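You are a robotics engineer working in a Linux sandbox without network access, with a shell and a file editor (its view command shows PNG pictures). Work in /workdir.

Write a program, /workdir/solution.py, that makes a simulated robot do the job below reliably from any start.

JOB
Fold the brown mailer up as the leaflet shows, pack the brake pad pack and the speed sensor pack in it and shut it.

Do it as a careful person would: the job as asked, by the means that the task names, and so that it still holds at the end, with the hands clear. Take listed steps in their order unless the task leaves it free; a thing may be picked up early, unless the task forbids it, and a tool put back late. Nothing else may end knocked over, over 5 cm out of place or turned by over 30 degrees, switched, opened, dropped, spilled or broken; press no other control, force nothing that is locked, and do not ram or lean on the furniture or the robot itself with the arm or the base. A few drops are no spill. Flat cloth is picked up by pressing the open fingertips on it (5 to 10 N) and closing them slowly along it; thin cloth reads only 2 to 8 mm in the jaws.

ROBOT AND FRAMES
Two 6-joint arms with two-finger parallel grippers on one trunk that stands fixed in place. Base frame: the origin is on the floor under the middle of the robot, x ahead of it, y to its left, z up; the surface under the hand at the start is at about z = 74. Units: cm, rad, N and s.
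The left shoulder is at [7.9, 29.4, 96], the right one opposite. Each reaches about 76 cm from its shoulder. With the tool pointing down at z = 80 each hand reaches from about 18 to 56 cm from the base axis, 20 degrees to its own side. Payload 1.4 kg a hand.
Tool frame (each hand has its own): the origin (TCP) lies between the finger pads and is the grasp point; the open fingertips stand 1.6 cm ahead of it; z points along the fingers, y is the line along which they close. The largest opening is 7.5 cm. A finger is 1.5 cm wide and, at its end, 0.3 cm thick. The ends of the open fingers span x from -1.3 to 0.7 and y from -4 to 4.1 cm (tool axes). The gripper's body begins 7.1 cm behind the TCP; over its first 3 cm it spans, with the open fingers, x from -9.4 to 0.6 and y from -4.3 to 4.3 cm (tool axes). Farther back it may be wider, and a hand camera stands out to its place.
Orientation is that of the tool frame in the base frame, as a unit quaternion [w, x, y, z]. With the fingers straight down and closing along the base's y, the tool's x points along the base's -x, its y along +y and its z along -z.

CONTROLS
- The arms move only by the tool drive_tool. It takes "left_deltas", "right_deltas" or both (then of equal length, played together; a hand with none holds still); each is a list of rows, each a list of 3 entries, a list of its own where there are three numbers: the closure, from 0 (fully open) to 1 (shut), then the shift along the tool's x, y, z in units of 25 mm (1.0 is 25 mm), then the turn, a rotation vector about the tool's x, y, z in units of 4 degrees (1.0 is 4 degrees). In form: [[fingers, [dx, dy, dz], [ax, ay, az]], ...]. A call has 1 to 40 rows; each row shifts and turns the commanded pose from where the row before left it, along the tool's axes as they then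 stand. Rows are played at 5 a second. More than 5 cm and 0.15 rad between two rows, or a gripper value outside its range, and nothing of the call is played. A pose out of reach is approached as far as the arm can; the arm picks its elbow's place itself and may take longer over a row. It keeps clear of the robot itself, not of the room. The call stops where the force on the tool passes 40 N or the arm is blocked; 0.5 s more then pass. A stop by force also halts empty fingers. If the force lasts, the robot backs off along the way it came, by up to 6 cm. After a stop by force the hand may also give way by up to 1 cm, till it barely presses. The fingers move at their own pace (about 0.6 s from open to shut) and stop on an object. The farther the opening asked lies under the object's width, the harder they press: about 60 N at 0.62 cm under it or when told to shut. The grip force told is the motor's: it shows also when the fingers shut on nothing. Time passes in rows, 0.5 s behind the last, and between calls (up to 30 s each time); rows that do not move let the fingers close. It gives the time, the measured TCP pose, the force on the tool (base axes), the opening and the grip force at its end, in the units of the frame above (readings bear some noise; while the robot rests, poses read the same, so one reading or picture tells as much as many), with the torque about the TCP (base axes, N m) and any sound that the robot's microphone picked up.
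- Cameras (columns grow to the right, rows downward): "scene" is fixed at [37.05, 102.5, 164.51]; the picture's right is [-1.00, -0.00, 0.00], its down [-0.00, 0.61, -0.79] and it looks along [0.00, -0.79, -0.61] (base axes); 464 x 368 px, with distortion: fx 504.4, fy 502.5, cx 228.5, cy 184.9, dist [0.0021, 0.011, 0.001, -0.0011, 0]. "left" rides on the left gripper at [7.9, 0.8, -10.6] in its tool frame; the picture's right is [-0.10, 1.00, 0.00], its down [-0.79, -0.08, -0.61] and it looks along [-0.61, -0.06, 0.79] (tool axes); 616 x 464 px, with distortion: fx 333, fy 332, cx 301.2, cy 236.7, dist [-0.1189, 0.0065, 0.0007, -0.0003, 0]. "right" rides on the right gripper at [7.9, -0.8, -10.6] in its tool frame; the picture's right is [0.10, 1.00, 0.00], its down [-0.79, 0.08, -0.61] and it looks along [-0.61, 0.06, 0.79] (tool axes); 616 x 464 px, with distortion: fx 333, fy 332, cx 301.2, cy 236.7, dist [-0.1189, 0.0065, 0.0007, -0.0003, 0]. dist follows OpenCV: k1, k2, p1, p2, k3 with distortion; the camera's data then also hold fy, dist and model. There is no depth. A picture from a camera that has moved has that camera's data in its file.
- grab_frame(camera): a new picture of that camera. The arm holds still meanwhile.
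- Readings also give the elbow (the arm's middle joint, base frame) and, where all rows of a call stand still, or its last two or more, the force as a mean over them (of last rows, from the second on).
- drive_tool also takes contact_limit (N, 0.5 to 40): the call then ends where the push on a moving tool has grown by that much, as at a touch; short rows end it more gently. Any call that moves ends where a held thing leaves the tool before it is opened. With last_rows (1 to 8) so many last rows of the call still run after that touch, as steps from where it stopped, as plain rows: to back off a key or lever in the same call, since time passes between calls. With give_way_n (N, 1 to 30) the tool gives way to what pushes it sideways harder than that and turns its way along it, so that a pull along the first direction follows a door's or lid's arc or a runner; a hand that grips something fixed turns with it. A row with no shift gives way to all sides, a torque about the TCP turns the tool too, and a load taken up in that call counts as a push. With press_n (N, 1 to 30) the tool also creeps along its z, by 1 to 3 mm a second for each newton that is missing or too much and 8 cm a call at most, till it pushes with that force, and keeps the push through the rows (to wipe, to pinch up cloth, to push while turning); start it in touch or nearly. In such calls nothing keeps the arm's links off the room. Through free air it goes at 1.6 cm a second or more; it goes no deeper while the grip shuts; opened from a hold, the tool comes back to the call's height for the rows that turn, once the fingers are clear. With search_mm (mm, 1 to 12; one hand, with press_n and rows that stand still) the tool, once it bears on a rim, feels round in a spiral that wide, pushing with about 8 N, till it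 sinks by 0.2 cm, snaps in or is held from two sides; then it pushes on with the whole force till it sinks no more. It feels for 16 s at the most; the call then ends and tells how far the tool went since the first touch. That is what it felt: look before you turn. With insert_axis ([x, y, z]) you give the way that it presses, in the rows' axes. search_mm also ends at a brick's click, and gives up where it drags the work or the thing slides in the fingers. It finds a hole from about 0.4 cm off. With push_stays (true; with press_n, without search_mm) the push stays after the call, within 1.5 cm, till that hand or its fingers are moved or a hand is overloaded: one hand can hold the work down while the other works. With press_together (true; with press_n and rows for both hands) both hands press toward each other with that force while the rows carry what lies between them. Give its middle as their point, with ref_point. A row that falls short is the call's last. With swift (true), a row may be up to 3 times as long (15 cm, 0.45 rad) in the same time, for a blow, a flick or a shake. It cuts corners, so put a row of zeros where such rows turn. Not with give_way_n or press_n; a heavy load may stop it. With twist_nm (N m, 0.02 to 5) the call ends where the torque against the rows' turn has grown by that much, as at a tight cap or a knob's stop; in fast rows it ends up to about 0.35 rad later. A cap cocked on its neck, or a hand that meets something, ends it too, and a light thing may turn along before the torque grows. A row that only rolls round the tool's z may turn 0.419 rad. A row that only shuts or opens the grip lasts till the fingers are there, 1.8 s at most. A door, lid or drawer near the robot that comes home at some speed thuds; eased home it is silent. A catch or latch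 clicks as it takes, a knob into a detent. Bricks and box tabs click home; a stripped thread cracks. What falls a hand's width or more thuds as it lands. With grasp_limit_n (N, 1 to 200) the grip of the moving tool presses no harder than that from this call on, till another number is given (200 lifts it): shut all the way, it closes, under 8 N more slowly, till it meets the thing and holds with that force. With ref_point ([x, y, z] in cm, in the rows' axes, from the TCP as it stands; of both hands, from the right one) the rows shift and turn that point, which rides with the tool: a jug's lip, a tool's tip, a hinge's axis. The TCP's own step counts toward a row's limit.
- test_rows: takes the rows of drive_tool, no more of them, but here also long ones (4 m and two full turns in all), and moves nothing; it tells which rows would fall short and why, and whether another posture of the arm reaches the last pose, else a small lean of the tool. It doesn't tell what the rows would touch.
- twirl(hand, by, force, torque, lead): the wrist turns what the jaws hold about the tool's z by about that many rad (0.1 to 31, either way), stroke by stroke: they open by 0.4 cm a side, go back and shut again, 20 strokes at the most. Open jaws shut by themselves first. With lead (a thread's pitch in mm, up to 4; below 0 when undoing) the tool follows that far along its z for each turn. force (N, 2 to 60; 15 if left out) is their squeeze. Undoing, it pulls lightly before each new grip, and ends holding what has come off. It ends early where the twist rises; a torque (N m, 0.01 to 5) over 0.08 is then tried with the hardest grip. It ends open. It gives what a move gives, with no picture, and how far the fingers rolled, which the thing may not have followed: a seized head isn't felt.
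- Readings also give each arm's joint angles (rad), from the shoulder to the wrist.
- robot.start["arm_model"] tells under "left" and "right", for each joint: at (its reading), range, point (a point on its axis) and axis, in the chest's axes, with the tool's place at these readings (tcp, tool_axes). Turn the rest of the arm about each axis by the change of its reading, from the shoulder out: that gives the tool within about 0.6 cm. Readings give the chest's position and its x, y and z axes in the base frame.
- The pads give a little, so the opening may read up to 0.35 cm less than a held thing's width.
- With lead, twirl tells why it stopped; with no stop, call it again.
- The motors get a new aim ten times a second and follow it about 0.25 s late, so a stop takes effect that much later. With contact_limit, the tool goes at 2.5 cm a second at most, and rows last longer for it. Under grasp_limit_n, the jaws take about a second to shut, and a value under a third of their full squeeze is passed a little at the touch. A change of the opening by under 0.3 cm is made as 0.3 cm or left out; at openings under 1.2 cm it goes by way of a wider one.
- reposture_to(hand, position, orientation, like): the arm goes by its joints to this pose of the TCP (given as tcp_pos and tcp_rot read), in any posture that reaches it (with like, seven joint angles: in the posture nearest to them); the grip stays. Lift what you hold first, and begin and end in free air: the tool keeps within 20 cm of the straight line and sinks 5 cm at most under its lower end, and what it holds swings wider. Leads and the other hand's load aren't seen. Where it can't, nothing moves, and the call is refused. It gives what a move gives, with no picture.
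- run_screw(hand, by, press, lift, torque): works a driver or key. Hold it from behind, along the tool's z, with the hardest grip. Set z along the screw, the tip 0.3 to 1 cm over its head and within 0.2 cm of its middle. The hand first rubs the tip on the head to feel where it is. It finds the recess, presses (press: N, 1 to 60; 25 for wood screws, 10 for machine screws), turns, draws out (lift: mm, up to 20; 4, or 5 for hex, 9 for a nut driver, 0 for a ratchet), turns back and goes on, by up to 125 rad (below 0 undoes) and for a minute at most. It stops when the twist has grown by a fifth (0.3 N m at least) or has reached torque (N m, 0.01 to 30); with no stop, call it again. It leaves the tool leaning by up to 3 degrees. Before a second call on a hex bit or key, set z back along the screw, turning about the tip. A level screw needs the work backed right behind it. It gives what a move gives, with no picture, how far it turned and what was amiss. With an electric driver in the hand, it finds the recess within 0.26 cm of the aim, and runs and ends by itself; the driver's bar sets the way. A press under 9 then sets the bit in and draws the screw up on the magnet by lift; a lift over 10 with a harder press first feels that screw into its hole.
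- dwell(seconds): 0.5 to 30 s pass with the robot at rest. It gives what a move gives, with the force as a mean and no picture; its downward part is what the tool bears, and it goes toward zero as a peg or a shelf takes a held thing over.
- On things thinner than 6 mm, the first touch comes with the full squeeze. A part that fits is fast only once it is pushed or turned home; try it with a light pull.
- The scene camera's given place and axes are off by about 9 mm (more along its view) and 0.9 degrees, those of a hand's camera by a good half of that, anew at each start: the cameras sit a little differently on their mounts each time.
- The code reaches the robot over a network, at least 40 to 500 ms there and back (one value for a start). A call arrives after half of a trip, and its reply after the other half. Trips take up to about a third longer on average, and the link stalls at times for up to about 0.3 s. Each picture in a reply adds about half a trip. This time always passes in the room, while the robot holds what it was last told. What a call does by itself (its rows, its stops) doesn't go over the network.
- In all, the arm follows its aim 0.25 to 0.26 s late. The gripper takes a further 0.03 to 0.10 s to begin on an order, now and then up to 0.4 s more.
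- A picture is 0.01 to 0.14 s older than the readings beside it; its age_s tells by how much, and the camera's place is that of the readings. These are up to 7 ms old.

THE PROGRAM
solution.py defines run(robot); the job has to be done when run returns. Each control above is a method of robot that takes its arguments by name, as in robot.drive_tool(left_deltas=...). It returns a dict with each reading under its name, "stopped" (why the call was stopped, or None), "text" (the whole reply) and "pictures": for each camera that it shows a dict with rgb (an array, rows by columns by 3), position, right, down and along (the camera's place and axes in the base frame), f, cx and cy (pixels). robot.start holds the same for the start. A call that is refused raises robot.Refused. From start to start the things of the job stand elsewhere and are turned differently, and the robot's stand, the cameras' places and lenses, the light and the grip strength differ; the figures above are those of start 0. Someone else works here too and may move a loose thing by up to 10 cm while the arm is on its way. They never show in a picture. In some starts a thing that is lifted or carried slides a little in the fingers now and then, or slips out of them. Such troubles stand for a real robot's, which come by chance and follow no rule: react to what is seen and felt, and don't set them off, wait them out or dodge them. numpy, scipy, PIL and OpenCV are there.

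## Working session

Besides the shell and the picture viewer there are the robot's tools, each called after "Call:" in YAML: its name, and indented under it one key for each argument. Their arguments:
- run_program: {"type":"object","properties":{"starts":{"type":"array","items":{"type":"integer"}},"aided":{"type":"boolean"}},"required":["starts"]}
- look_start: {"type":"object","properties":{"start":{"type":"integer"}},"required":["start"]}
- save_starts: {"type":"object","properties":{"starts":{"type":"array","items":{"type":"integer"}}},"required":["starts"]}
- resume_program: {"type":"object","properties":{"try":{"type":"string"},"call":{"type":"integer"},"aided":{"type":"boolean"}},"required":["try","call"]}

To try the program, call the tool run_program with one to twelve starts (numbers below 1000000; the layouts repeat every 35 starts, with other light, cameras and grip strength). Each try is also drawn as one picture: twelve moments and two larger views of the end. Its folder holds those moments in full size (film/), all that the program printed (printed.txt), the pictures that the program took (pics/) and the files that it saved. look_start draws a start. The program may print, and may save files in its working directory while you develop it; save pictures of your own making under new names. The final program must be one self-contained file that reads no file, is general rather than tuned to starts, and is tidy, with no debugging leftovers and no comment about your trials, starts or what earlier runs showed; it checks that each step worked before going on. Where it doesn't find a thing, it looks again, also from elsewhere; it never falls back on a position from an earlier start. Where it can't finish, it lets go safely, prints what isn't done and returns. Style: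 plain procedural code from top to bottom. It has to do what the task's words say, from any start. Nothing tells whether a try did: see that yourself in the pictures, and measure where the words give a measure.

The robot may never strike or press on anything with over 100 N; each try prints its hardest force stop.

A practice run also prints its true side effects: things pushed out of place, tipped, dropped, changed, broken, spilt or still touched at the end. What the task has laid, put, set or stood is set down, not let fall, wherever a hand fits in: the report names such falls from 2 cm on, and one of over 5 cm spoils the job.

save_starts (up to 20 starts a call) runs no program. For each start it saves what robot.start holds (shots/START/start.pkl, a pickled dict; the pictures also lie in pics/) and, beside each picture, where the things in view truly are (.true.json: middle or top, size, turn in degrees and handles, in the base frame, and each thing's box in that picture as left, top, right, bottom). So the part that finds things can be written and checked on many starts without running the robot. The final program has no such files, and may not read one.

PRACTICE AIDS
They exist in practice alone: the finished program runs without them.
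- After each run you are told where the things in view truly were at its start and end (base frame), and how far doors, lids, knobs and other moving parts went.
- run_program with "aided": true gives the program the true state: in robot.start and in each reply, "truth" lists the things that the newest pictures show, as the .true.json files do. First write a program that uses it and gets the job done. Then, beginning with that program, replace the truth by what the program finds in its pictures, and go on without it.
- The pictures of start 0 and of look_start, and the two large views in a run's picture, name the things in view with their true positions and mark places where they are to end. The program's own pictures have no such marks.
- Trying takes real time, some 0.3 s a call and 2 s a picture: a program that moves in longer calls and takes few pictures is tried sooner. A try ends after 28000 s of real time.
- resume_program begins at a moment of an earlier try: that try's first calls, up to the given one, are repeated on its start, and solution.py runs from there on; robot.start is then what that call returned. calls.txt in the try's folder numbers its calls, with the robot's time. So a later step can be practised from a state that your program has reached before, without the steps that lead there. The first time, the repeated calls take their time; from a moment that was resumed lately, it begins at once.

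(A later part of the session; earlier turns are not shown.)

```bash
cd /workdir; ls; wc -l src/*; cat mk.sh; cat exp.py; cat src/a_arm.py
```

```text
cal0.pkl
cal10.pkl
cal_off.py
err0.pkl
err0.py
err1.py
exp.py
exp_lift.py
fit0.py
kin.py
kp.py
last.sh
lib0.py
mk.sh
mos.py
off.py
ov.py
pics
runs
shots
solution.py
src
start0
t.py
tips0.py
tips1.py
top.py
tr.py
v
  270 src/a_arm.py
   46 src/b_cam.py
  124 src/c_calib.py
   91 src/d_model.py
  167 src/e_plan.py
   15 src/f_new.py
  129 src/g_steps.py
  132 src/h_more.py
   80 src/x_dev.py
 1054 total
cd /workdir; cat src/[a-w]_*.py src/x_dev.py ${1:-exp.py} > solution.py
def run(robot):
    resume(robot,32,83)
    for n in ('back ear+','back ear-','front ear+','front ear-'):
        fold_ear(n); observe(n); mark(n)
import cv2
import numpy as np
from scipy.optimize import least_squares
from scipy.spatial.transform import Rotation

TABLE = 74.0
HANDS = ("left", "right")
SIDE = {"left": 1, "right": -1}
OTHER = {"left": "right", "right": "left"}
DOWN = np.diag([-1.0, 1.0, -1.0])
TIP = 1.6
JAW = 7.5
BACKLASH = np.array([3.2, 1.5, 0.5, 3.3, 3.3, 4.5]) * 1e-3
DRAG_UP = np.array([6.0, 23.0, 13.0, 22.0, 19.0, 19.0]) * 1e-3
DRAG_DOWN = np.array([6.0, 29.0, 20.0, 24.0, 20.0, 19.0]) * 1e-3
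STIFFNESS = np.array([80.0, 80.0, 80.0, 10.0, 10.0, 10.0])
# An arm's errors: joint offsets, camera shift and turn, sag of four joints, shoulder shift and turn.
ERROR_MEAN = np.r_[np.zeros(12), 0.008, 0.009, 0.011, -0.005, np.zeros(6)]
ERROR_SPREAD = np.r_[0.012, 0.02, 0.02, 0.035, 0.035, 0.04, [0.5] * 3, [0.008] * 3, [0.006] * 4, [0.25] * 3, [0.006] * 3]

S = {}


class Hitch(Exception):
    """A step could not be done this time."""


# ---------------------------------------------------------------- geometry

def turn(axis, degrees):
    return Rotation.from_euler(axis, degrees, degrees=True).as_matrix()


def spin(vector):
    return cv2.Rodrigues(np.asarray(vector, float))[0]


def unspin(R):
    return Rotation.from_matrix(R).as_rotvec()


def unit(v):
    v = np.asarray(v, float)
    return v / np.linalg.norm(v)


def frame(z, x):
    z = unit(z)
    x = unit(np.asarray(x, float) - z * np.dot(x, z))
    return np.c_[x, np.cross(z, x), z]


def wrap(degrees):
    return (degrees + 180.0) % 360.0 - 180.0


# ---------------------------------------------------------------- the arms

def about(axis, angle):
    """The turn about one of the three axes, for any number of angles."""
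    R = np.zeros(np.shape(angle) + (3, 3))
    a, b = (axis + 1) % 3, (axis + 2) % 3
    R[..., axis, axis] = 1
    R[..., a, a] = R[..., b, b] = np.cos(angle)
    R[..., b, a] = np.sin(angle)
    R[..., a, b] = -R[..., b, a]
    return R


def links(hand, q):
    """The shoulder, the elbow, the forearm's end and the wrist, for any number of postures."""
    slopes = np.stack([0 * q[..., 0] + np.pi / 2, q[..., 1], q[..., 1] + q[..., 2] - 0.2402, q[..., 1:4].sum(-1)])
    lengths = np.array([2, 26.4, 25.22, 7.4]).reshape((4,) + (1,) * (q.ndim - 1))
    out, up = np.cumsum(lengths * np.sin(slopes), 0), np.cumsum(lengths * np.cos(slopes), 0)
    return np.stack([6 + out * np.cos(q[..., 0]), 30 * SIDE[hand] + out * np.sin(q[..., 0]), 96 + up], -1)


def forward(hand, q):
    """The TCP's pose at the given joint angles, as the robot reckons it."""
    R = about(2, q[..., 0]) @ about(1, q[..., 1:4].sum(-1) - np.pi) @ about(0, q[..., 4]) @ about(2, q[..., 5]) @ DOWN
    return links(hand, q)[3] + 16.63 * R[..., 2] + 4.4 * R[..., 0], R


def inverse(hand, p, R):
    """The joint angles for poses, and the room that is left to the nearest limit (below 0: out of reach)."""
    w = p - 16.63 * R[..., 2] - 4.4 * R[..., 0] - [6, 30 * SIDE[hand], 96]
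    yaw = np.arctan2(w[..., 1], w[..., 0])
    M = about(2, -yaw) @ R @ DOWN
    pitch, roll = np.arctan2(M[..., 0, 2], M[..., 2, 2]), np.arctan2(M[..., 1, 0], M[..., 1, 1])
    lean = -np.arcsin(np.clip(M[..., 1, 2], -1, 1))
    out, up = np.hypot(w[..., 0], w[..., 1]) - 2 + 7.4 * np.sin(pitch), w[..., 2] + 7.4 * np.cos(pitch)
    span = np.hypot(out, up)
    bend = np.arccos(np.clip((span ** 2 - 26.4 ** 2 - 25.22 ** 2) / (2 * 26.4 * 25.22), -1, 1))
    shoulder = np.arctan2(out, up) - np.arctan2(25.22 * np.sin(bend), 26.4 + 25.22 * np.cos(bend))
    elbow = bend + 0.2402
    q = np.stack([yaw, shoulder, elbow, pitch - shoulder - elbow + np.pi, lean, roll], -1)
    return q, np.min([(51.62 - span) / 10, 1.536 - abs(q[..., 3]), 1.536 - abs(lean), 2.06 - abs(roll), 3.05 - elbow], 0)


def deflection(q, errors):
    """How far the links stand from what the motors read: offsets, and sag under their own weight."""
    pitch = q[1] + q[2] + q[3] - np.pi
    wrist = -np.sin(pitch) * (7.4 + 5.6 * np.cos(q[4]))
    elbow = wrist + 50.4 * np.sin(q[1] + q[2] - 0.2402)
    shoulder = elbow + 92.4 * np.sin(q[1])
    load = np.array([shoulder / 100, elbow / 50, wrist / 10, np.sin(q[4]) * np.cos(pitch)])
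    return errors[:6] + np.r_[0, errors[12:16] * load, 0]


def true_pose(hand, q, lag=0.0, errors=None):
    errors = S[hand]["errors"] if errors is None else errors
    p, R = forward(hand, q + deflection(q, errors) - BACKLASH * lag)
    foot, lean = np.array([6, 30 * SIDE[hand], 92.0]), spin(errors[19:22])
    return foot + lean @ (p - foot) + errors[16:19], lean @ R


def joints_for(hand, p, R):
    """The motor angles that truly bring the TCP to a pose, and the room left to the limits."""
    errors = S[hand]["errors"]
    foot, lean = np.array([6, 30 * SIDE[hand], 92.0]), spin(errors[19:22])
    q, room = inverse(hand, foot + lean.T @ (p - errors[16:19] - foot), lean.T @ R)
    q = q - deflection(q - deflection(q, errors), errors)
    return q, min(room, 1.536 - abs(q[3]), 1.536 - abs(q[4]), 2.06 - abs(q[5]))


def jacobian(hand, q):
    p, R = forward(hand, q)
    moved = [forward(hand, q + 1e-5 * e) for e in np.eye(6)]
    return np.array([np.r_[a - p, unspin(B @ R.T)] for a, B in moved]).T / 1e-5


def effort(hand, q, force):
    """How far the motors have to aim beyond q for the fingertips to push with a force."""
    if not np.any(force):
        return np.zeros(6)
    moment = np.cross(TIP * forward(hand, q)[1][:, 2], force)
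    return jacobian(hand, q).T @ np.r_[force, moment] / 100 / STIFFNESS


def take_readings(reply):
    S["reply"] = reply
    for hand in HANDS:
        arm, j, side = S[hand], reply[hand + "_joint angles"], SIDE[hand]
        arm["q"] = np.array([-side * j[0], j[1], j[3], j[4], side * (j[5] - np.pi / 2), side * j[6]])
        arm["opening"] = reply[hand + "_opening"]
        arm.setdefault("aim", arm["q"].copy())
        arm.setdefault("asked", arm["opening"])
        pull = arm["aim"] - arm["q"] - effort(hand, arm["q"], arm["force"])
        arm["lag"] = np.clip(pull / np.where(pull > 0, DRAG_UP, DRAG_DOWN), -1, 1)


def set_up(robot):
    S.clear()
    S.update(robot=robot, folds=dict(FLAT), packs={}, sounds=[])
    for hand in HANDS:
        S[hand] = {"errors": ERROR_MEAN.copy(), "force": np.zeros(3)}
    take_readings(robot.start)


def pose_of(hand):
    """Where the fingertips truly are, and the tool's axes."""
    p, R = true_pose(hand, S[hand]["q"], S[hand]["lag"])
    return p + TIP * R[:, 2], R


def play(aims, **options):
    """Plays, for each hand named, a list of (motor aim, opening). Says whether all of it was played."""
    count = max(len(steps) for steps in aims.values())
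    steps = {hand: [(S[hand]["aim"], None)] + list(s) + [s[-1]] * (count - len(s)) for hand, s in aims.items()}
    rows, ends = {hand: [] for hand in aims}, {hand: [] for hand in aims}
    for k in range(count):
        parts = 1
        for hand, s in steps.items():
            (p0, R0), (p1, R1) = forward(hand, s[k][0]), forward(hand, s[k + 1][0])
            parts = max(parts, int(max(np.linalg.norm(p1 - p0) / 4.6, np.linalg.norm(unspin(R0.T @ R1)) / 0.14)) + 1)
        for hand, s in steps.items():
            between, closure = np.linspace(s[k][0], s[k + 1][0], parts + 1), float(np.clip(1 - s[k + 1][1] / JAW, 0, 1))
            for q0, q1 in zip(between[:-1], between[1:]):
                (p0, R0), (p1, R1) = forward(hand, q0), forward(hand, q1)
                rows[hand].append([closure, (R0.T @ (p1 - p0) / 2.5).tolist(), (np.degrees(unspin(R0.T @ R1)) / 4).tolist()])
                ends[hand].append((q1, s[k + 1][1]))
    total = len(next(iter(rows.values())))
    for first in range(0, total, 40):
        last = min(first + 40, total) - 1
        reply = S["robot"].drive_tool(**{hand + "_deltas": rows[hand][first:last + 1] for hand in rows}, **options)
        for hand in rows:
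            S[hand]["aim"], S[hand]["asked"] = ends[hand][last]
        take_readings(reply)
        dev_reply(reply)
        if reply["stopped"] or "out of reach" in reply["text"]:
            for hand in rows:
                S[hand].update(aim=S[hand]["q"].copy(), force=np.zeros(3))
            return False
    return True


def within_limits(q):
    return np.clip(q, [-2.5, -1.5, 0.27, -1.53, -1.53, -2.05], [2.5, 2.05, 3.04, 1.53, 1.53, 2.05])


def against_friction(hand, route):
    """For a route of (posture, opening, force), motor aims that lead each joint by its friction and its load."""
    arm = S[hand]
    lag, before, aims = arm["lag"], arm["q"], []
    for q, opening, force in route:
        lag = np.clip(lag + (q - before) / 0.003, -1, 1)
        before, arm["force"] = q, force
        lead = lag * (np.where(lag > 0, DRAG_UP, DRAG_DOWN) + BACKLASH) + effort(hand, q, force)
        aims.append((within_limits(q + lead), opening))
    return aims


def stop(tip, R=np.eye(3), opening=0.0, force=(0, 0, 0), step=1.5, exact=0.0, **more):
    """A point on a hand's way: step is its pace there in cm a row, exact how near it has to come."""
    return dict(tip=np.asarray(tip, float), R=R, opening=opening, force=np.asarray(force, float), step=step, exact=exact, **more)


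def route_through(hand, way):
    route, last = [], stop(*pose_of(hand), opening=S[hand]["asked"], force=S[hand]["force"])
    for goal in way:
        swing = unspin(last["R"].T @ goal["R"])
        rows = max(np.linalg.norm(goal["tip"] - last["tip"]) / goal["step"], np.linalg.norm(swing) / min(0.13, 0.1 * goal["step"]),
                   np.linalg.norm(goal["force"] - last["force"]) / 3, abs(goal["opening"] - last["opening"]) / goal["step"] / 1.5)
        rows = goal.get("rows", int(rows) + 1)
        for t in np.arange(1, rows + 1) / rows:
            tip, opening, force = [last[key] + (goal[key] - last[key]) * t for key in ("tip", "opening", "force")]
            R = last["R"] @ spin(swing * t)
            q, room = joints_for(hand, tip - TIP * R[:, 2], R)
            if room < -0.1:
                raise Hitch("a pose is out of the %s arm's reach" % hand)
            route.append((q, opening, force))
        last = goal
    return route


def move(hand, way, **options):
    """Takes the fingertips along a way of stops. Says whether nothing stopped them."""
    first = 0
    for k, goal in enumerate(way):
        if goal["exact"] or goal.get("pause") or S.get('verbose',0)>1 or k == len(way) - 1:
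            aims = against_friction(hand, route_through(hand, way[first:k + 1]))
            if not play({hand: aims + aims[-1:] * int(goal.get("pause", 0) / 0.2)}, **options):
                return False
            if goal["exact"]:
                settle(hand, goal)
            dev_stop(hand, goal)
            if np.linalg.norm(pose_of(hand)[0] - goal["tip"]) > goal.get("near", 99):
                return False
            first = k + 1
    return True


def settle(hand, goal, tries=4):
    """Corrects each joint by what it still misses."""
    arm = S[hand]
    wanted = joints_for(hand, goal["tip"] - TIP * goal["R"][:, 2], goal["R"])[0]
    for _ in range(tries):
        if not goal["exact"] < np.linalg.norm(pose_of(hand)[0] - goal["tip"]) < 1.2:
            break
        miss = wanted - (arm["q"] - BACKLASH * arm["lag"])
        drag = np.where(miss > 0, DRAG_UP, -DRAG_DOWN)
        rest = arm["q"] + effort(hand, arm["q"], arm["force"])
        aim = np.where((arm["aim"] - rest) / drag > 0.4, arm["aim"] + miss, rest + miss + 0.8 * drag)
        aim = np.where(np.abs(miss) > [0.0012, 0.0015, 0.0015, 0.003, 0.004, 0.01], aim, arm["aim"])
        if not play({hand: [(within_limits(aim), arm["asked"])]}):
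            break


def jaws(hand, opening, rows=2, **options):
    play({hand: [(S[hand]["aim"], opening)] * rows}, **options)
```

```bash
cd /workdir; cat src/b_cam.py src/c_calib.py src/d_model.py
```

```text
# ---------------------------------------------------------------- cameras

def project(view, points):
    d = (np.asarray(points, float) - view["p"]) @ view["R"]
    depth = np.maximum(d[..., 2], 1e-3)
    x, y = d[..., 0] / depth, d[..., 1] / depth
    k1, k2, p1, p2 = view["dist"][:4]
    r2 = np.minimum(x * x + y * y, 2.6)
    k = 1 + k1 * r2 + k2 * r2 * r2
    u = view["f"] * (x * k + 2 * p1 * x * y + p2 * (r2 + 2 * x * x)) + view["cx"]
    v = view["fy"] * (y * k + p1 * (r2 + 2 * y * y) + 2 * p2 * x * y) + view["cy"]
    return np.clip(np.stack([u, v], -1), -1e4, 1e4)


def sample(image, uv, outside=np.nan):
    uv = np.asarray(uv, np.float32)
    return cv2.remap(image, uv[..., 0], uv[..., 1], cv2.INTER_LINEAR, borderValue=(outside,) * 4)


def mount(hand, errors):
    """The hand camera's place and axes in the tool frame."""
    along = unit([-0.609, -0.059 * SIDE[hand], 0.791])
    R = frame(along, [-0.097 * SIDE[hand], 0.995, 0.0])
    return np.array([7.9, 0.8 * SIDE[hand], -10.6]) + errors[6:9], spin(errors[9:12]) @ R


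def camera_pose(view, errors=None):
    hand = view["camera"]
    errors = S[hand]["errors"] if errors is None else errors
    p, R = true_pose(hand, view["q"], view["lag"], errors)
    at, axes = mount(hand, errors)
    return p + R @ at, R @ axes


def look(camera):
    picture = S["robot"].grab_frame(camera=camera)["pictures"][camera]
    view = {"camera": camera, "rgb": np.asarray(picture["rgb"]), "f": picture["f"], "fy": picture.get("fy", picture["f"]),
            "cx": picture["cx"], "cy": picture["cy"], "dist": picture.get("dist", [0.0] * 5)}
    if camera in HANDS:
        view.update(q=S[camera]["q"].copy(), lag=S[camera]["lag"].copy(), opening=S[camera]["opening"])
        view["p"], view["R"] = camera_pose(view)
    else:
        view["p"], view["R"] = np.array(picture["position"], float), frame(picture["along"], picture["right"])
    return view


# ---------------------------------------------------------------- the flat blank as a gauge for the arms

# Half of the blank's outline, in the mailer's frame: x along the front wall, y toward the lid.
OUTLINE = [(1.0, -11.37), (9, -11.37), (9, -11.2), (11.6, -11.05), (14.1, -9.65), (14.1, -6.1), (15.1, -5.8), (15.12, -5.42),
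           (21.3, -5.1), (21.3, -4), (21.3, -3), (21.3, -2), (21.3, 2), (21.3, 3), (21.3, 4), (21.3, 5.1), (15.12, 5.42),
           (15.1, 5.8), (14.1, 6.1), (14.1, 9.65), (11.6, 11.05), (9, 11.2), (9.2, 11.9), (10.2, 12.55), (11.3, 13.7),
           (12.3, 15.05), (13, 16.3), (13, 20.05), (8.2, 21.7), (7.75, 22.43), (7.75, 25.2), (7.4, 26.4), (6.6, 27.25),
           (5.6, 27.5), (0, 27.5)]


def outline_points():
    points, normals = [], []
    for side in (1, -1):
        corners = np.array(OUTLINE) * [side, 1]
        for a, b in zip(corners[:-1], corners[1:]):
            length, along = np.linalg.norm(b - a), unit(b - a)
            if length > 1.4:
                for t in np.linspace(0.4, length - 0.4, int(length / 0.5)):
                    points.append(np.r_[a + along * t, 0.3])
                    normals.append(side * np.array([along[1], -along[0], 0]))
    return np.array(points), np.array(normals)


def box_frame(box):
    """The mailer's origin and axes from its x, y, heading and, where it is lifted, its height."""
    return np.array([box[0], box[1], TABLE + sum(box[3:])]), turn("z", box[2])


def camera_over_blank(view, box, reach):
    """The camera's pose in the flat blank's frame, from the outline in its picture, with its weight; or None."""
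    origin, B = box_frame(box)
    p0, R0 = B.T @ (view["p"] - origin), B.T @ view["R"]
    image = np.log(cv2.GaussianBlur(view["rgb"].astype(np.float32), (0, 0), 0.7) + 8)
    light, warmth = image.mean(2), image[..., 0] - image[..., 2]
    dark = np.percentile(light, 80) - 0.9
    points, normals = outline_points()
    x, prior = np.zeros(6), np.diag(np.r_[[1 / 2.0 ** 2] * 3, [1 / 0.07 ** 2] * 3])

    def seen(x, where):
        return project(dict(view, p=p0 + x[:3], R=spin(x[3:]) @ R0), where)

    for span in [s for s in (40, 25, 14, 8, 5, 4, 4) if s <= reach]:
        uv = seen(x, points)
        along = seen(x, points + 0.05 * np.cross([0, 0, 1], normals)) - uv
        across = np.c_[along[:, 1], -along[:, 0]] / (np.linalg.norm(along, axis=1)[:, None] + 1e-9)
        across *= np.sign(((seen(x, points + 0.05 * normals) - uv) * across).sum(1))[:, None]
        steps = np.arange(-span - 1.5, span + 1.6, 0.5)
        grid = uv[:, None] + steps[None, :, None] * across[:, None]
        warm, bright = sample(warmth, grid), sample(light, grid)
        drop = np.nan_to_num(warm[:, :-6] - warm[:, 6:]) * (bright[:, 6:] > dark)
        good = drop.max(1) > 0.18
        if good.sum() < 25:
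            return None
        weight = np.maximum(drop - 0.6 * drop.max(1)[:, None], 0)
        weight *= np.abs(np.arange(drop.shape[1]) - drop.argmax(1)[:, None]) < 6
        found = (uv + ((weight * steps[3:-3]).sum(1) / (weight.sum(1) + 1e-9))[:, None] * across)[good]
        edge = points.copy()
        edge[((p0 + x[:3] - points) * normals).sum(1) > 0, 2] = 0.1

        def misses(x):
            return ((seen(x, edge[good]) - found) * across[good]).sum(1)

        for _ in range(3):
            miss, scale = misses(x), max(span / 6, 0.6)
            J = np.stack([(misses(x + 1e-4 * e) - miss) / 1e-4 for e in np.eye(6)], 1)
            w = 1 / (scale ** 2 + miss ** 2) / 4
            information = J.T @ (J * w[:, None]) + prior
            x = x - np.linalg.solve(information, J.T @ (w * miss) + prior @ x)
    fitting = (np.abs(misses(x)) < 1.2).sum()
    if fitting < max(45, 0.6 * good.sum()):
        return None
    return {"p": p0 + x[:3], "R": spin(x[3:]) @ R0, "spread": np.linalg.inv(information), "count": fitting}


FINGER_ENDS = np.array([[0.45, -3.9, TIP], [0.45, 3.9, TIP]])


def finger_ends(hand, views):
    """Where the open fingers end in the hand's pictures, in which only they stay dark throughout."""
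    gray = np.percentile([v["rgb"].mean(2) for v in views], 70, axis=0).astype(np.float32)
    at, axes = mount(hand, ERROR_MEAN)
    ends = []
    for u, v in project(dict(views[0], p=at, R=axes), FINGER_ENDS).astype(int):
        patch = cv2.resize(gray[v - 55:v + 75, u - 55:u + 55], None, fx=4, fy=4)
        ground, finger = np.percentile(patch, [70, 4])
        mask = cv2.morphologyEx((patch < finger + 0.45 * (ground - finger)).astype(np.uint8), cv2.MORPH_OPEN, np.ones((9, 9)))
        _, labels, stats, _ = cv2.connectedComponentsWithStats(mask)
        rows, columns = np.nonzero(labels == 1 + stats[1:, 4].argmax())
        ends.append([u - 55.5 + (columns[rows < rows.min() + 10].mean() + 0.5) / 4, v - 55.5 + rows.min() / 4])
    return np.array(ends)


def calibrate(sights, ends, box):
    """Fits both arms' errors and the blank's pose to the camera poses seen; gives the pose."""
    size = len(ERROR_MEAN)
    for view, seen in sights:
        hand = view["camera"]
        p, R = forward(hand, view["q"])
        J = jacobian(hand, view["q"])
        J[:3] += np.cross(J[3:].T, R @ mount(hand, ERROR_MEAN)[0]).T
        J = np.kron(np.eye(2), turn("z", -box[2])) @ J
        noise = J @ np.diag((0.0008 + 0.6 * BACKLASH) ** 2) @ J.T + np.diag([0.03 ** 2] * 3 + [0.001 ** 2] * 3)
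        seen["weight"] = np.linalg.inv(np.linalg.cholesky(seen["spread"] + noise))

    def misses(x):
        origin, B = box_frame(x[:3])
        errors = dict(zip(HANDS, x[3:].reshape(2, size)))
        out = [(errors[hand] - ERROR_MEAN) / ERROR_SPREAD for hand in HANDS]
        for view, seen in sights:
            p, R = camera_pose(view, errors[view["camera"]])
            out.append(seen["weight"] @ np.r_[B.T @ (p - origin) - seen["p"], cv2.Rodrigues(B.T @ R @ seen["R"].T)[0].ravel()])
        for hand, (view, uv) in ends.items():
            at, axes = mount(hand, errors[hand])
            out.append((project(dict(view, p=at, R=axes), FINGER_ENDS) - uv).ravel() / 0.5)
        return np.concatenate(out)

    start = np.r_[box, S["left"]["errors"], S["right"]["errors"]]
    fit = least_squares(misses, start, x_scale=np.r_[1, 1, 1, ERROR_SPREAD, ERROR_SPREAD], loss="soft_l1", f_scale=2.5, max_nfev=12)
    for hand, errors in zip(HANDS, fit.x[3:].reshape(2, size)):
        S[hand]["errors"] = errors
    S["fit"] = fit
    return fit.x[:3]


# ---------------------------------------------------------------- the mailer

def panel_table():
    """Each panel's parent, a point on its crease, the way it points from there, and its corners, all lying flat."""
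    def both(half):
        return half + [(-x, y) for x, y in half[::-1]]

    table = {"base": (None, (0, 5.65), (0, -1), both([(9.32, -5.65), (9.32, 5.65)])),
             "front": ("base", (0, -5.65), (0, -1), both([(9, -11.37), (9, -5.65)])),
             "back": ("base", (0, 5.65), (0, 1), both([(9, 5.65), (9, 11.45)])),
             "lid": ("back", (0, 11.45), (0, 1), both([(8.2, 11.45), (8.2, 22.43)])),
             "tuck": ("lid", (0, 22.43), (0, 1), both([(7.75, 22.43), (7.75, 25.2), (7.4, 26.4), (6.6, 27.25), (5.6, 27.5)]))}
    ear = [(9, 5.98), (14.1, 5.98), (14.1, 9.65), (11.6, 11.05), (9, 11.2)]
    for side, mark in ((1, "+"), (-1, "-")):
        for name, parent, corners in (
                ("front ear", "front", [(x, -y) for x, y in ear]),
                ("back ear", "back", ear),
                ("wing", "lid", [(8.2, 11.7), (9.2, 11.9), (10.2, 12.55), (11.3, 13.7), (13, 16.2), (13, 20.05), (8.2, 21.7)]),
                ("outer", "base", [(9.32, -5.8), (15.12, -5.8), (15.12, 5.8), (9.32, 5.8)]),
                ("top", "outer" + mark, [(15.12, -5.42), (15.8, -5.42), (15.8, 5.42), (15.12, 5.42)]),
                ("inner", "top" + mark, [(15.8, -5.42), (21.3, -5.1), (21.3, 5.1), (15.8, 5.42)])):
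            table[name + mark] = (parent, (side * corners[0][0], 0), (side, 0), [(side * x, y) for x, y in corners])
    panels = {}
    for name, (parent, crease, outward, corners) in table.items():
        corners = np.array(corners, float)
        sides = np.roll(corners, -1, 0) - corners
        normals = sides[:, ::-1] * [1, -1] / np.linalg.norm(sides, axis=1)[:, None]
        normals *= np.sign(((corners - corners.mean(0)) * normals).sum(1))[:, None]
        panels[name] = {"parent": parent, "crease": np.r_[crease, MID], "axis": np.cross(np.r_[outward, 0.0], [0, 0, 1.0]),
                        "corners": corners, "normals": normals, "limits": (corners * normals).sum(1)}
    return panels


MID = 0.15
PANELS = panel_table()
FLAT = {name: 0.0 for name in PANELS}


def folded(folds):
    """For each panel, the turn and shift that take it from lying flat to where it is, in the mailer's frame."""
    places = {None: (np.eye(3), np.zeros(3))}
    for name, panel in PANELS.items():
        R, t = places[panel["parent"]]
        own = spin(panel["axis"] * np.radians(folds[name]))
        places[name] = (R @ own, t + R @ (panel["crease"] - own @ panel["crease"]))
    return places


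def on_panel(name, point, folds):
    R, t = folded(folds)[name]
    return R @ np.asarray(point, float) + t


def gaps_to_card(points, folds):
    """For each panel, its name and how far points, in the mailer's frame, are from it."""
    for name, (R, t) in list(folded(folds).items())[1:]:
        local = (points - t) @ R
        beside = np.maximum((local[..., :2] @ PANELS[name]["normals"].T - PANELS[name]["limits"]).max(-1), 0)
        yield name, np.hypot(beside, local[..., 2] - MID) - MID


# ---------------------------------------------------------------- the arms' bulk, as balls (x, y, z, radius)

def finger_balls():
    balls = []
    for depth, thick, back in ((0.2, 0.35, 0.7), (0.9, 0.5, 1.4), (1.7, 0.65, 2.2), (2.6, 0.9, 3.0), (3.6, 1.25, 4.0),
                               (4.8, 1.7, 5.2), (6.0, 2.3, 7.2), (7.2, 2.9, 9.4)):
        for x in np.linspace(0.65 - thick / 2, thick / 2 - back, min(int((back + 0.65) / 0.9) + 1, 4)):
            balls.append([x, thick / 2, TIP - depth, thick / 2])
    return np.array(balls)


FINGER = finger_balls()
BODY = np.array([[x, y, -8.1, 1.7] for x in (-8, -5.6, -3.2, -0.8) for y in (-3.2, 0, 3.2)]
                + [[-4.4, 0, -11, 3.1], [-4.4, 0, -14, 3.1], [8.8, 0, -11.8, 2.3], [5.5, 0, -13, 1.2], [2, 0, -13, 1.2]])


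def arm_balls(hand, q, opening):
    """The balls of an arm, in the base frame, for any number of postures; the fingers' come first."""
    p, R = forward(hand, q)
    fingers = FINGER + [0, opening / 2, 0, 0]
    own = np.r_[fingers, fingers * [1, -1, 1, 1], BODY]
    centres = p[..., None, :] + own[:, :3] @ np.swapaxes(R, -1, -2)
    shoulder, elbow, knuckle, wrist = links(hand, q)
    hinge = about(2, q[..., 0])[..., 1]
    crook = elbow + 0.24 * np.cross(knuckle - elbow, hinge)
    chain = [wrist, wrist + 0.7 * np.cross(wrist - knuckle, hinge), elbow, (elbow + shoulder) / 2, 0.75 * elbow + 0.25 * shoulder]
    chain += [knuckle + (crook - knuckle) * t for t in (0, 0.2, 0.4, 0.6, 0.8, 1)]
    return np.concatenate([centres, np.stack(chain, -2)], -2), np.r_[own[:, 3], [3.7] * len(chain)]
```

```bash
cd /workdir; cat src/e_plan.py src/g_steps.py
```

```text
# ---------------------------------------------------------------- choosing how the hands stand

UP = np.array([0.0, 0.0, 1.0])
FINGERS = 2 * len(FINGER)
TIPS = np.r_[np.tile(FINGER[:, 2] > -0.5, 2), np.zeros(len(BODY) + 11, bool)]
COARSE = np.r_[np.tile((FINGER[:, 2] > 1.2) | (FINGER[:, 2] < -2.5), 2), np.ones(len(BODY) + 11, bool)]


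def to_room(point):
    origin, B = box_frame(S["box"])
    return origin + B @ np.asarray(point, float)


def to_mailer(points, box=None):
    origin, B = box_frame(S["box"] if box is None else box)
    return (points - origin) @ B


def pokes(toward, spread, tilts, best):
    """Tool axes that point down and, tilted, toward a heading or beside it, at any roll; with what each costs."""
    options = []
    for tilt in tilts:
        for aside in spread if tilt else [0]:
            R = turn("z", np.degrees(np.arctan2(toward[1], toward[0])) + aside) @ turn("y", -tilt) @ DOWN
            options += [(R @ turn("z", roll), abs(tilt - best) / 150 + abs(aside) / 300) for roll in range(0, 360, 30)]
    return options


def straddles(across, pitches, best=0.0):
    """Tool axes whose fingers close along a line, pitched about it; with what each costs."""
    across = unit(across)
    z = unit(across * across[2] - UP)
    return [(spin(across * np.radians(pitch)) @ frame(z, flip * np.cross(across, z)), abs(pitch - best) / 150)
            for pitch in pitches for flip in (1, -1)]


def clearance(centres, radii, at):
    """How clear an arm's balls are, at a stop, of the card, the table, the packs and the robot: 1 is ample, 0 touches.

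    The fingertips may touch the panels that the stop names under touch, the whole fingers those under grip.
    """
    local, folds = to_mailer(centres, at.get("box")), dict(S["folds"], **at.get("folds", {}))
    finger = np.arange(len(radii)) < FINGERS
    ample, gap = np.where(finger, 0.5, 1.3), np.full(local.shape[:-1], 99.0)
    for name, near in gaps_to_card(local, folds):
        if name in at.get("grip", ()):
            near = near + 99 * finger
        elif name in at.get("touch", ()):
            near = near + 99 * TIPS + 0.4 * finger
        gap = np.minimum(gap, near)
    gap = np.minimum(gap, np.where(TIPS, 99, centres[..., 2] - TABLE))
    chest = np.linalg.norm(np.maximum(np.abs(centres - [0, 0, 86.5]) - [13.5, 40, 3], 0), axis=-1)
    gap = np.minimum(gap, chest - 1.0)
    for pack in S["packs"].values():
        if "pack" not in at.get("grip", ()):
            near = (centres - [pack["x"], pack["y"], TABLE + 0.85]) @ turn("z", pack["yaw"])
            gap = np.minimum(gap, np.linalg.norm(np.maximum(np.abs(near) - np.array(pack["size"]) / 2, 0), axis=-1) - 0.5)
    return ((gap - radii) / ample).min(-1)


def gap_between(a, a_radii, b, b_radii):
    a, b = a[..., COARSE, :], b[..., COARSE, :]
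    squares = (a ** 2).sum(-1)[..., :, None] + (b ** 2).sum(-1)[..., None, :] - 2 * a @ np.swapaxes(b, -1, -2)
    return (np.sqrt(np.maximum(squares, 0)) - a_radii[COARSE, None] - b_radii[COARSE]).min((-1, -2))


def rate(hand, way, options, keep):
    """The best of the options (axes, cost, shift) for a hand to go a way: (score, axes, shift, balls at each stop)."""
    axes, costs = np.array([o[0] for o in options]), np.array([o[1] for o in options])
    shifts = np.array([o[2] if len(o) > 2 else np.zeros(3) for o in options])
    postures, score = [], np.ones(len(options))
    for s in way:
        origin, B = box_frame(s.get("box", S["box"]))
        R = B @ s["R"] @ axes
        q, room = inverse(hand, origin + (s["tip"] + shifts @ s["R"].T) @ B.T - TIP * R[..., 2], R)
        postures.append(q)
        score = np.minimum(score, (room - 0.03) / 0.15)
    alive, balls = np.nonzero(score > 0)[0], []
    if not len(alive):
        return []
    for s, q in zip(way, postures):
        balls.append(arm_balls(hand, q[alive], s["opening"]))
        score[alive] = np.minimum(score[alive], clearance(*balls[-1], s))
    centres = np.stack([b[0] for b in balls], 1).astype(np.float32)
    order = [k for k in np.argsort(costs[alive] - score[alive])[:keep] if score[alive[k]] > 0]
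    return [dict(score=score[alive[k]], cost=costs[alive[k]], axes=axes[alive[k]], shift=shifts[alive[k]], balls=centres[k],
                 radii=balls[0][1]) for k in order]


def holding_way(way):
    return [stop([0, 0, 0.3], folds=s.get("folds", {}), touch=s.get("under", ("base", "outer+", "outer-"))) for s in way]


def holds(spots):
    """Ways to press a closed hand on any of some spots (x, y, z, cost)."""
    return [(R, cost / 2 + spot[3], np.array(spot[:3], float)) for spot in spots
            for R, cost in [(R, np.arccos(-R[2, 2]) / 4) for R, _ in pokes([1, 0], range(0, 360, 45), (0, 15, 28), 0)[::2]]]


def choose(way, options, other_way=None, other_options=None, hands=HANDS):
    """Which hand goes a way and how, and how the other goes its own, if it has one."""
    best, plan = -9.0, None
    for hand in hands:
        firsts = rate(hand, way, options, 40)
        seconds = rate(OTHER[hand], other_way, other_options, 250) if firsts and other_way else []
        for first in firsts:
            if first["score"] - first["cost"] <= best:
                break
            if not other_way:
                best, plan = first["score"] - first["cost"], dict(first, hand=hand)
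            elif seconds:
                apart = gap_between(first["balls"][:len(other_way)], first["radii"], np.array([s["balls"][:len(way)] for s in seconds]), seconds[0]["radii"]).min(1)
                score = np.minimum(np.minimum([s["score"] for s in seconds], (apart - 1.5) / 4), first["score"])
                total = np.where(score > 0, score - first["cost"] - [s["cost"] for s in seconds], -9)
                if total.max() > best:
                    k = total.argmax()
                    best, plan = total[k], dict(first, hand=hand, score=score[k], other=dict(seconds[k], hand=OTHER[hand]))
    if plan is None:
        raise Hitch("the hands find no room for this")
    dev_plan(plan)
    return plan


def in_room(plan, way):
    """A way in the mailer's frame, as the chosen hand goes it."""
    stops = []
    for s in way:
        origin, B = box_frame(s.get("box", S["box"]))
        stops.append(dict(s, tip=origin + B @ (s["tip"] + s["R"] @ plan["shift"]), R=B @ s["R"] @ plan["axes"], force=B @ s["force"]))
    return stops


def travel(hand, goal):
    """Goes to a stop through free air, by the joints, over or round whatever is in the way."""
    arm, other = S[hand], S[OTHER[hand]]
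    start, end = arm["q"], within_limits(joints_for(hand, goal["tip"] - TIP * goal["R"][:, 2], goal["R"])[0])
    obstacle = arm_balls(OTHER[hand], other["q"], other["opening"])
    opening = max(arm["asked"], goal["opening"])
    chance, best, t = np.random.default_rng(0), (-99.0, None), np.linspace(0, 1, 12)[:, None]
    for attempt in range(80):
        lift = np.array([0, -0.12 * min(attempt, 3 + attempt % 3), 0, 0, 0, 0])
        vias = [within_limits(q + lift + chance.normal(0, [0.3, 0.15, 0.15, 0.2, 0.2, 0.3]) * (attempt > 5)) for q in (start, end)]
        corners = [start] + vias + [end]
        path = np.concatenate([a + (b - a) * t for a, b in zip(corners[:-1], corners[1:])])
        centres, radii = arm_balls(hand, path + deflection(start, arm["errors"]), opening)
        clear = np.minimum(clearance(centres, radii + arm.get("load", 0.0) * TIPS, {}) / 2.5,
                           gap_between(centres, radii, *obstacle) / 4)
        tips = forward(hand, path)[0]
        needed = np.minimum(min(clear[0], 1) + np.linalg.norm(tips - tips[0], axis=1) / 8 - 0.15,
                            min(clear[-1], 1) + np.linalg.norm(tips - tips[-1], axis=1) / 8 - 0.15)
        margin = (clear - np.minimum(needed, 1)).min()
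        if margin > best[0]:
            best = margin, corners
        if margin >= 0:
            break
    dev_travel(hand, attempt, best[0])
    route = []
    for a, b in zip(best[1][:-1], best[1][1:]):
        rows = int(np.ceil(max(np.linalg.norm(forward(hand, a)[0] - forward(hand, b)[0]) / 3.5, np.abs(a - b).max() / 0.125)))
        route += [(a + (b - a) * k / rows, arm["asked"], np.zeros(3)) for k in range(1, rows + 1)]
    route.append((end, goal["opening"], np.zeros(3)))
    if not play({hand: against_friction(hand, route)}):
        raise Hitch("the %s arm was stopped on its way" % hand)
    if goal["exact"]:
        settle(hand, goal)


# ---------------------------------------------------------------- strokes

ALL = tuple(PANELS)
LIMIT = 118.0


def grips(inward, pitches, best=0.0):
    """Tool axes, in a flat panel's frame, that take it by its faces; with what each costs."""
    z = np.r_[inward, 0.0]
    return [(turn("z", p) @ frame(z, flip * np.cross(UP, z)), abs(p - best) / 150) for p in pitches for flip in (1, -1)]


def shifted(options, shifts):
    """Each of the options at each of some shifts (x, y, z, cost)."""
    return [(R, cost + shift[3], np.array(shift[:3], float)) for R, cost in options for shift in shifts]


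def riding(name, point, folds, **more):
    """A stop that rides on a panel."""
    R, t = folded(dict(S["folds"], **folds))[name]
    return stop(R @ np.asarray(point, float) + t, R, folds=folds, **more)


def press(plan, force=15.0):
    """Sets a closed hand on its spot and keeps it pressing there."""
    way = in_room(plan, [stop([0, 0, 4]), stop([0, 0, 1.1], exact=0.25), stop([0, 0, 0.3], step=0.3),
                         stop([0, 0, 0.3], force=[0, 0, -force])])
    travel(plan["hand"], way[0])
    if not move(plan["hand"], way[1:]):
        raise Hitch("the hold on the mailer was stopped")


def let_go(hand, back=5.0):
    """Takes the load off a hand and draws it back along its fingers and upward."""
    tip, R = pose_of(hand)
    move(hand, [stop(tip, R, S[hand]["asked"]), stop(tip + back * unit(UP - R[:, 2]), R, S[hand]["asked"], step=2)])


def rest_stop(hand):
    R = turn("z", -15 * SIDE[hand]) @ DOWN
    return stop([27, 30 * SIDE[hand], 96], R, JAW)


def withdraw(hands=HANDS):
    for hand in hands:
        if np.linalg.norm(pose_of(hand)[0] - rest_stop(hand)["tip"]) > 3:
            travel(hand, rest_stop(hand))


def wait(seconds):
    take_readings(S["robot"].dwell(seconds=seconds))


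def front_lift_way():
    """One pad presses against the front wall's edge and takes it up, about the back crease."""
    inward, gape = np.array([0, 1.0, 0]), 3.2
    edge, across = np.array([0, -11.37, 0]), inward * np.cos(0.2) + UP * np.sin(0.2)
    pad, more = edge + gape / 2 * across, dict(opening=gape, grip=ALL, under=("back", "base"))
    way = [stop(pad - 0.9 * inward + 3 * UP, **more), stop(pad - 0.6 * inward + 0.7 * UP, exact=0.12, **more),
           stop(pad - 0.6 * inward, step=0.3, **more), stop(pad - 0.6 * inward, force=-6 * UP, pause=0.2, **more),
           stop(pad, force=6 * inward - 4 * UP, step=0.2, pause=0.5, **more), stop(pad, force=12 * inward - 3 * UP, pause=0.5, **more)]
    for angle, push, lift in ((4, 12, 0.5), (8, 12, 1), (13, 12, 1.6), (20, 12, 2), (30, 12, 2), (41, 12, 2), (52, 12, 2),
                              (40, 6, 1), (28, 0, 0)):
        folds = {"base": angle, "back": angle, "front": 4.3 * lift}
        force = turn("x", -angle) @ [0, push, lift]
        way.append(stop(on_panel("front", edge, dict(FLAT, **folds)) + pad - edge, force=force, step=0.4 + angle / 80, folds=folds, **more))
        if push == 12:
            way[-1].update(pause=0.2, near=2.0)
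    way.append(stop(way[-1]["tip"] - 2 * inward + UP, folds=folds, **more))
    return way, straddles(across, range(-30, 31, 10))


FRONT_GRIP = [0, -7.8, MID]


def on_front(base, back, front, down=0.0, ahead=0.0, **more):
    """The stop of a hand that grips the front wall."""
    folds = {"base": base, "back": back, "front": front}
    more = dict(dict(grip=ALL, under=("back", "base"), step=1.2), **more)
    return riding("front", FRONT_GRIP, folds, force=turn("x", -base) @ [0, 0, ahead] - down * UP, **more)


def walls_way(raised):
    """The raised front wall is gripped, swung over the back crease and back, and then folded over its own."""
    R, folds = turn("x", -35), {"base": raised, "back": raised}
    middle = on_panel("front", [0, -9.6, MID], dict(FLAT, **folds))
    more = dict(opening=5.0, under=("back", "base"), folds=folds)
    reach = [stop(middle - 4 * R[:, 1], R, **more), stop(middle + 1.8 * R[:, 1], R, exact=0.15, grip=ALL, **more)]
    held = [on_front(a, a, f, ahead=3) for a, f in ((20, 15), (40, 5), (60, 0))] + [on_front(78, 78, 0, down=10, ahead=3)]
    over = [on_front(a, a, 0, down=12, ahead=3) for a in (92, 106, LIMIT)]
    back = [on_front(100, 100, 0, 8), on_front(82, 82, 0, 4), on_front(66, 66, 0, 2), on_front(45, 66, 5), on_front(22, 66, 20),
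            on_front(0, 66, 45, 4)] + [on_front(0, 66, a, 6) for a in (70, 95, LIMIT)]
    return reach, held, over, back


def raise_walls():
    lift, straddling = front_lift_way()
    reach, held, over, back = walls_way(18)
    spots = [(x, 8.2, 0, abs(abs(x) - 3) / 30) for x in (-5, -3, 3, 5)]
    plan = choose(reach + held + over + back, shifted(grips([0, 1], range(-40, 41, 10)), [(x, 0, 0, abs(x) / 30) for x in (-3, 0, 3)]),
                  holding_way(reach + held), holds(spots))
    hand, holder = plan["hand"], plan["other"]
    first = choose(lift, shifted(straddling, [(holder["shift"][0], 0, 0, 0)]), holding_way(lift),
                   [(holder["axes"], 0, holder["shift"])], hands=[hand])
    press(holder, 20)
    lift = in_room(first, lift)
    travel(hand, lift[0])
    if not move(hand, lift[1:]):
        raise Hitch('the pad slipped')
    observe('lifted')
    reach = in_room(plan, walls_way(S["folds"]["back"])[0])
    travel(hand, reach[0])
    move(hand, reach[1:])
    jaws(hand, 0, 4)
    move(hand, in_room(plan, held))
    peek('held')
    S["folds"].update(held[-1]["folds"])
    let_go(OTHER[hand])
    withdraw([OTHER[hand]])
    move(hand, in_room(plan, over))
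    peek('over')
    wait(15)
    move(hand, in_room(plan, back))
    peek('front')
    wait(15)
    move(hand, in_room(plan, [on_front(0, 66, 92, 4), on_front(0, 66, 68)]))
    return plan
```

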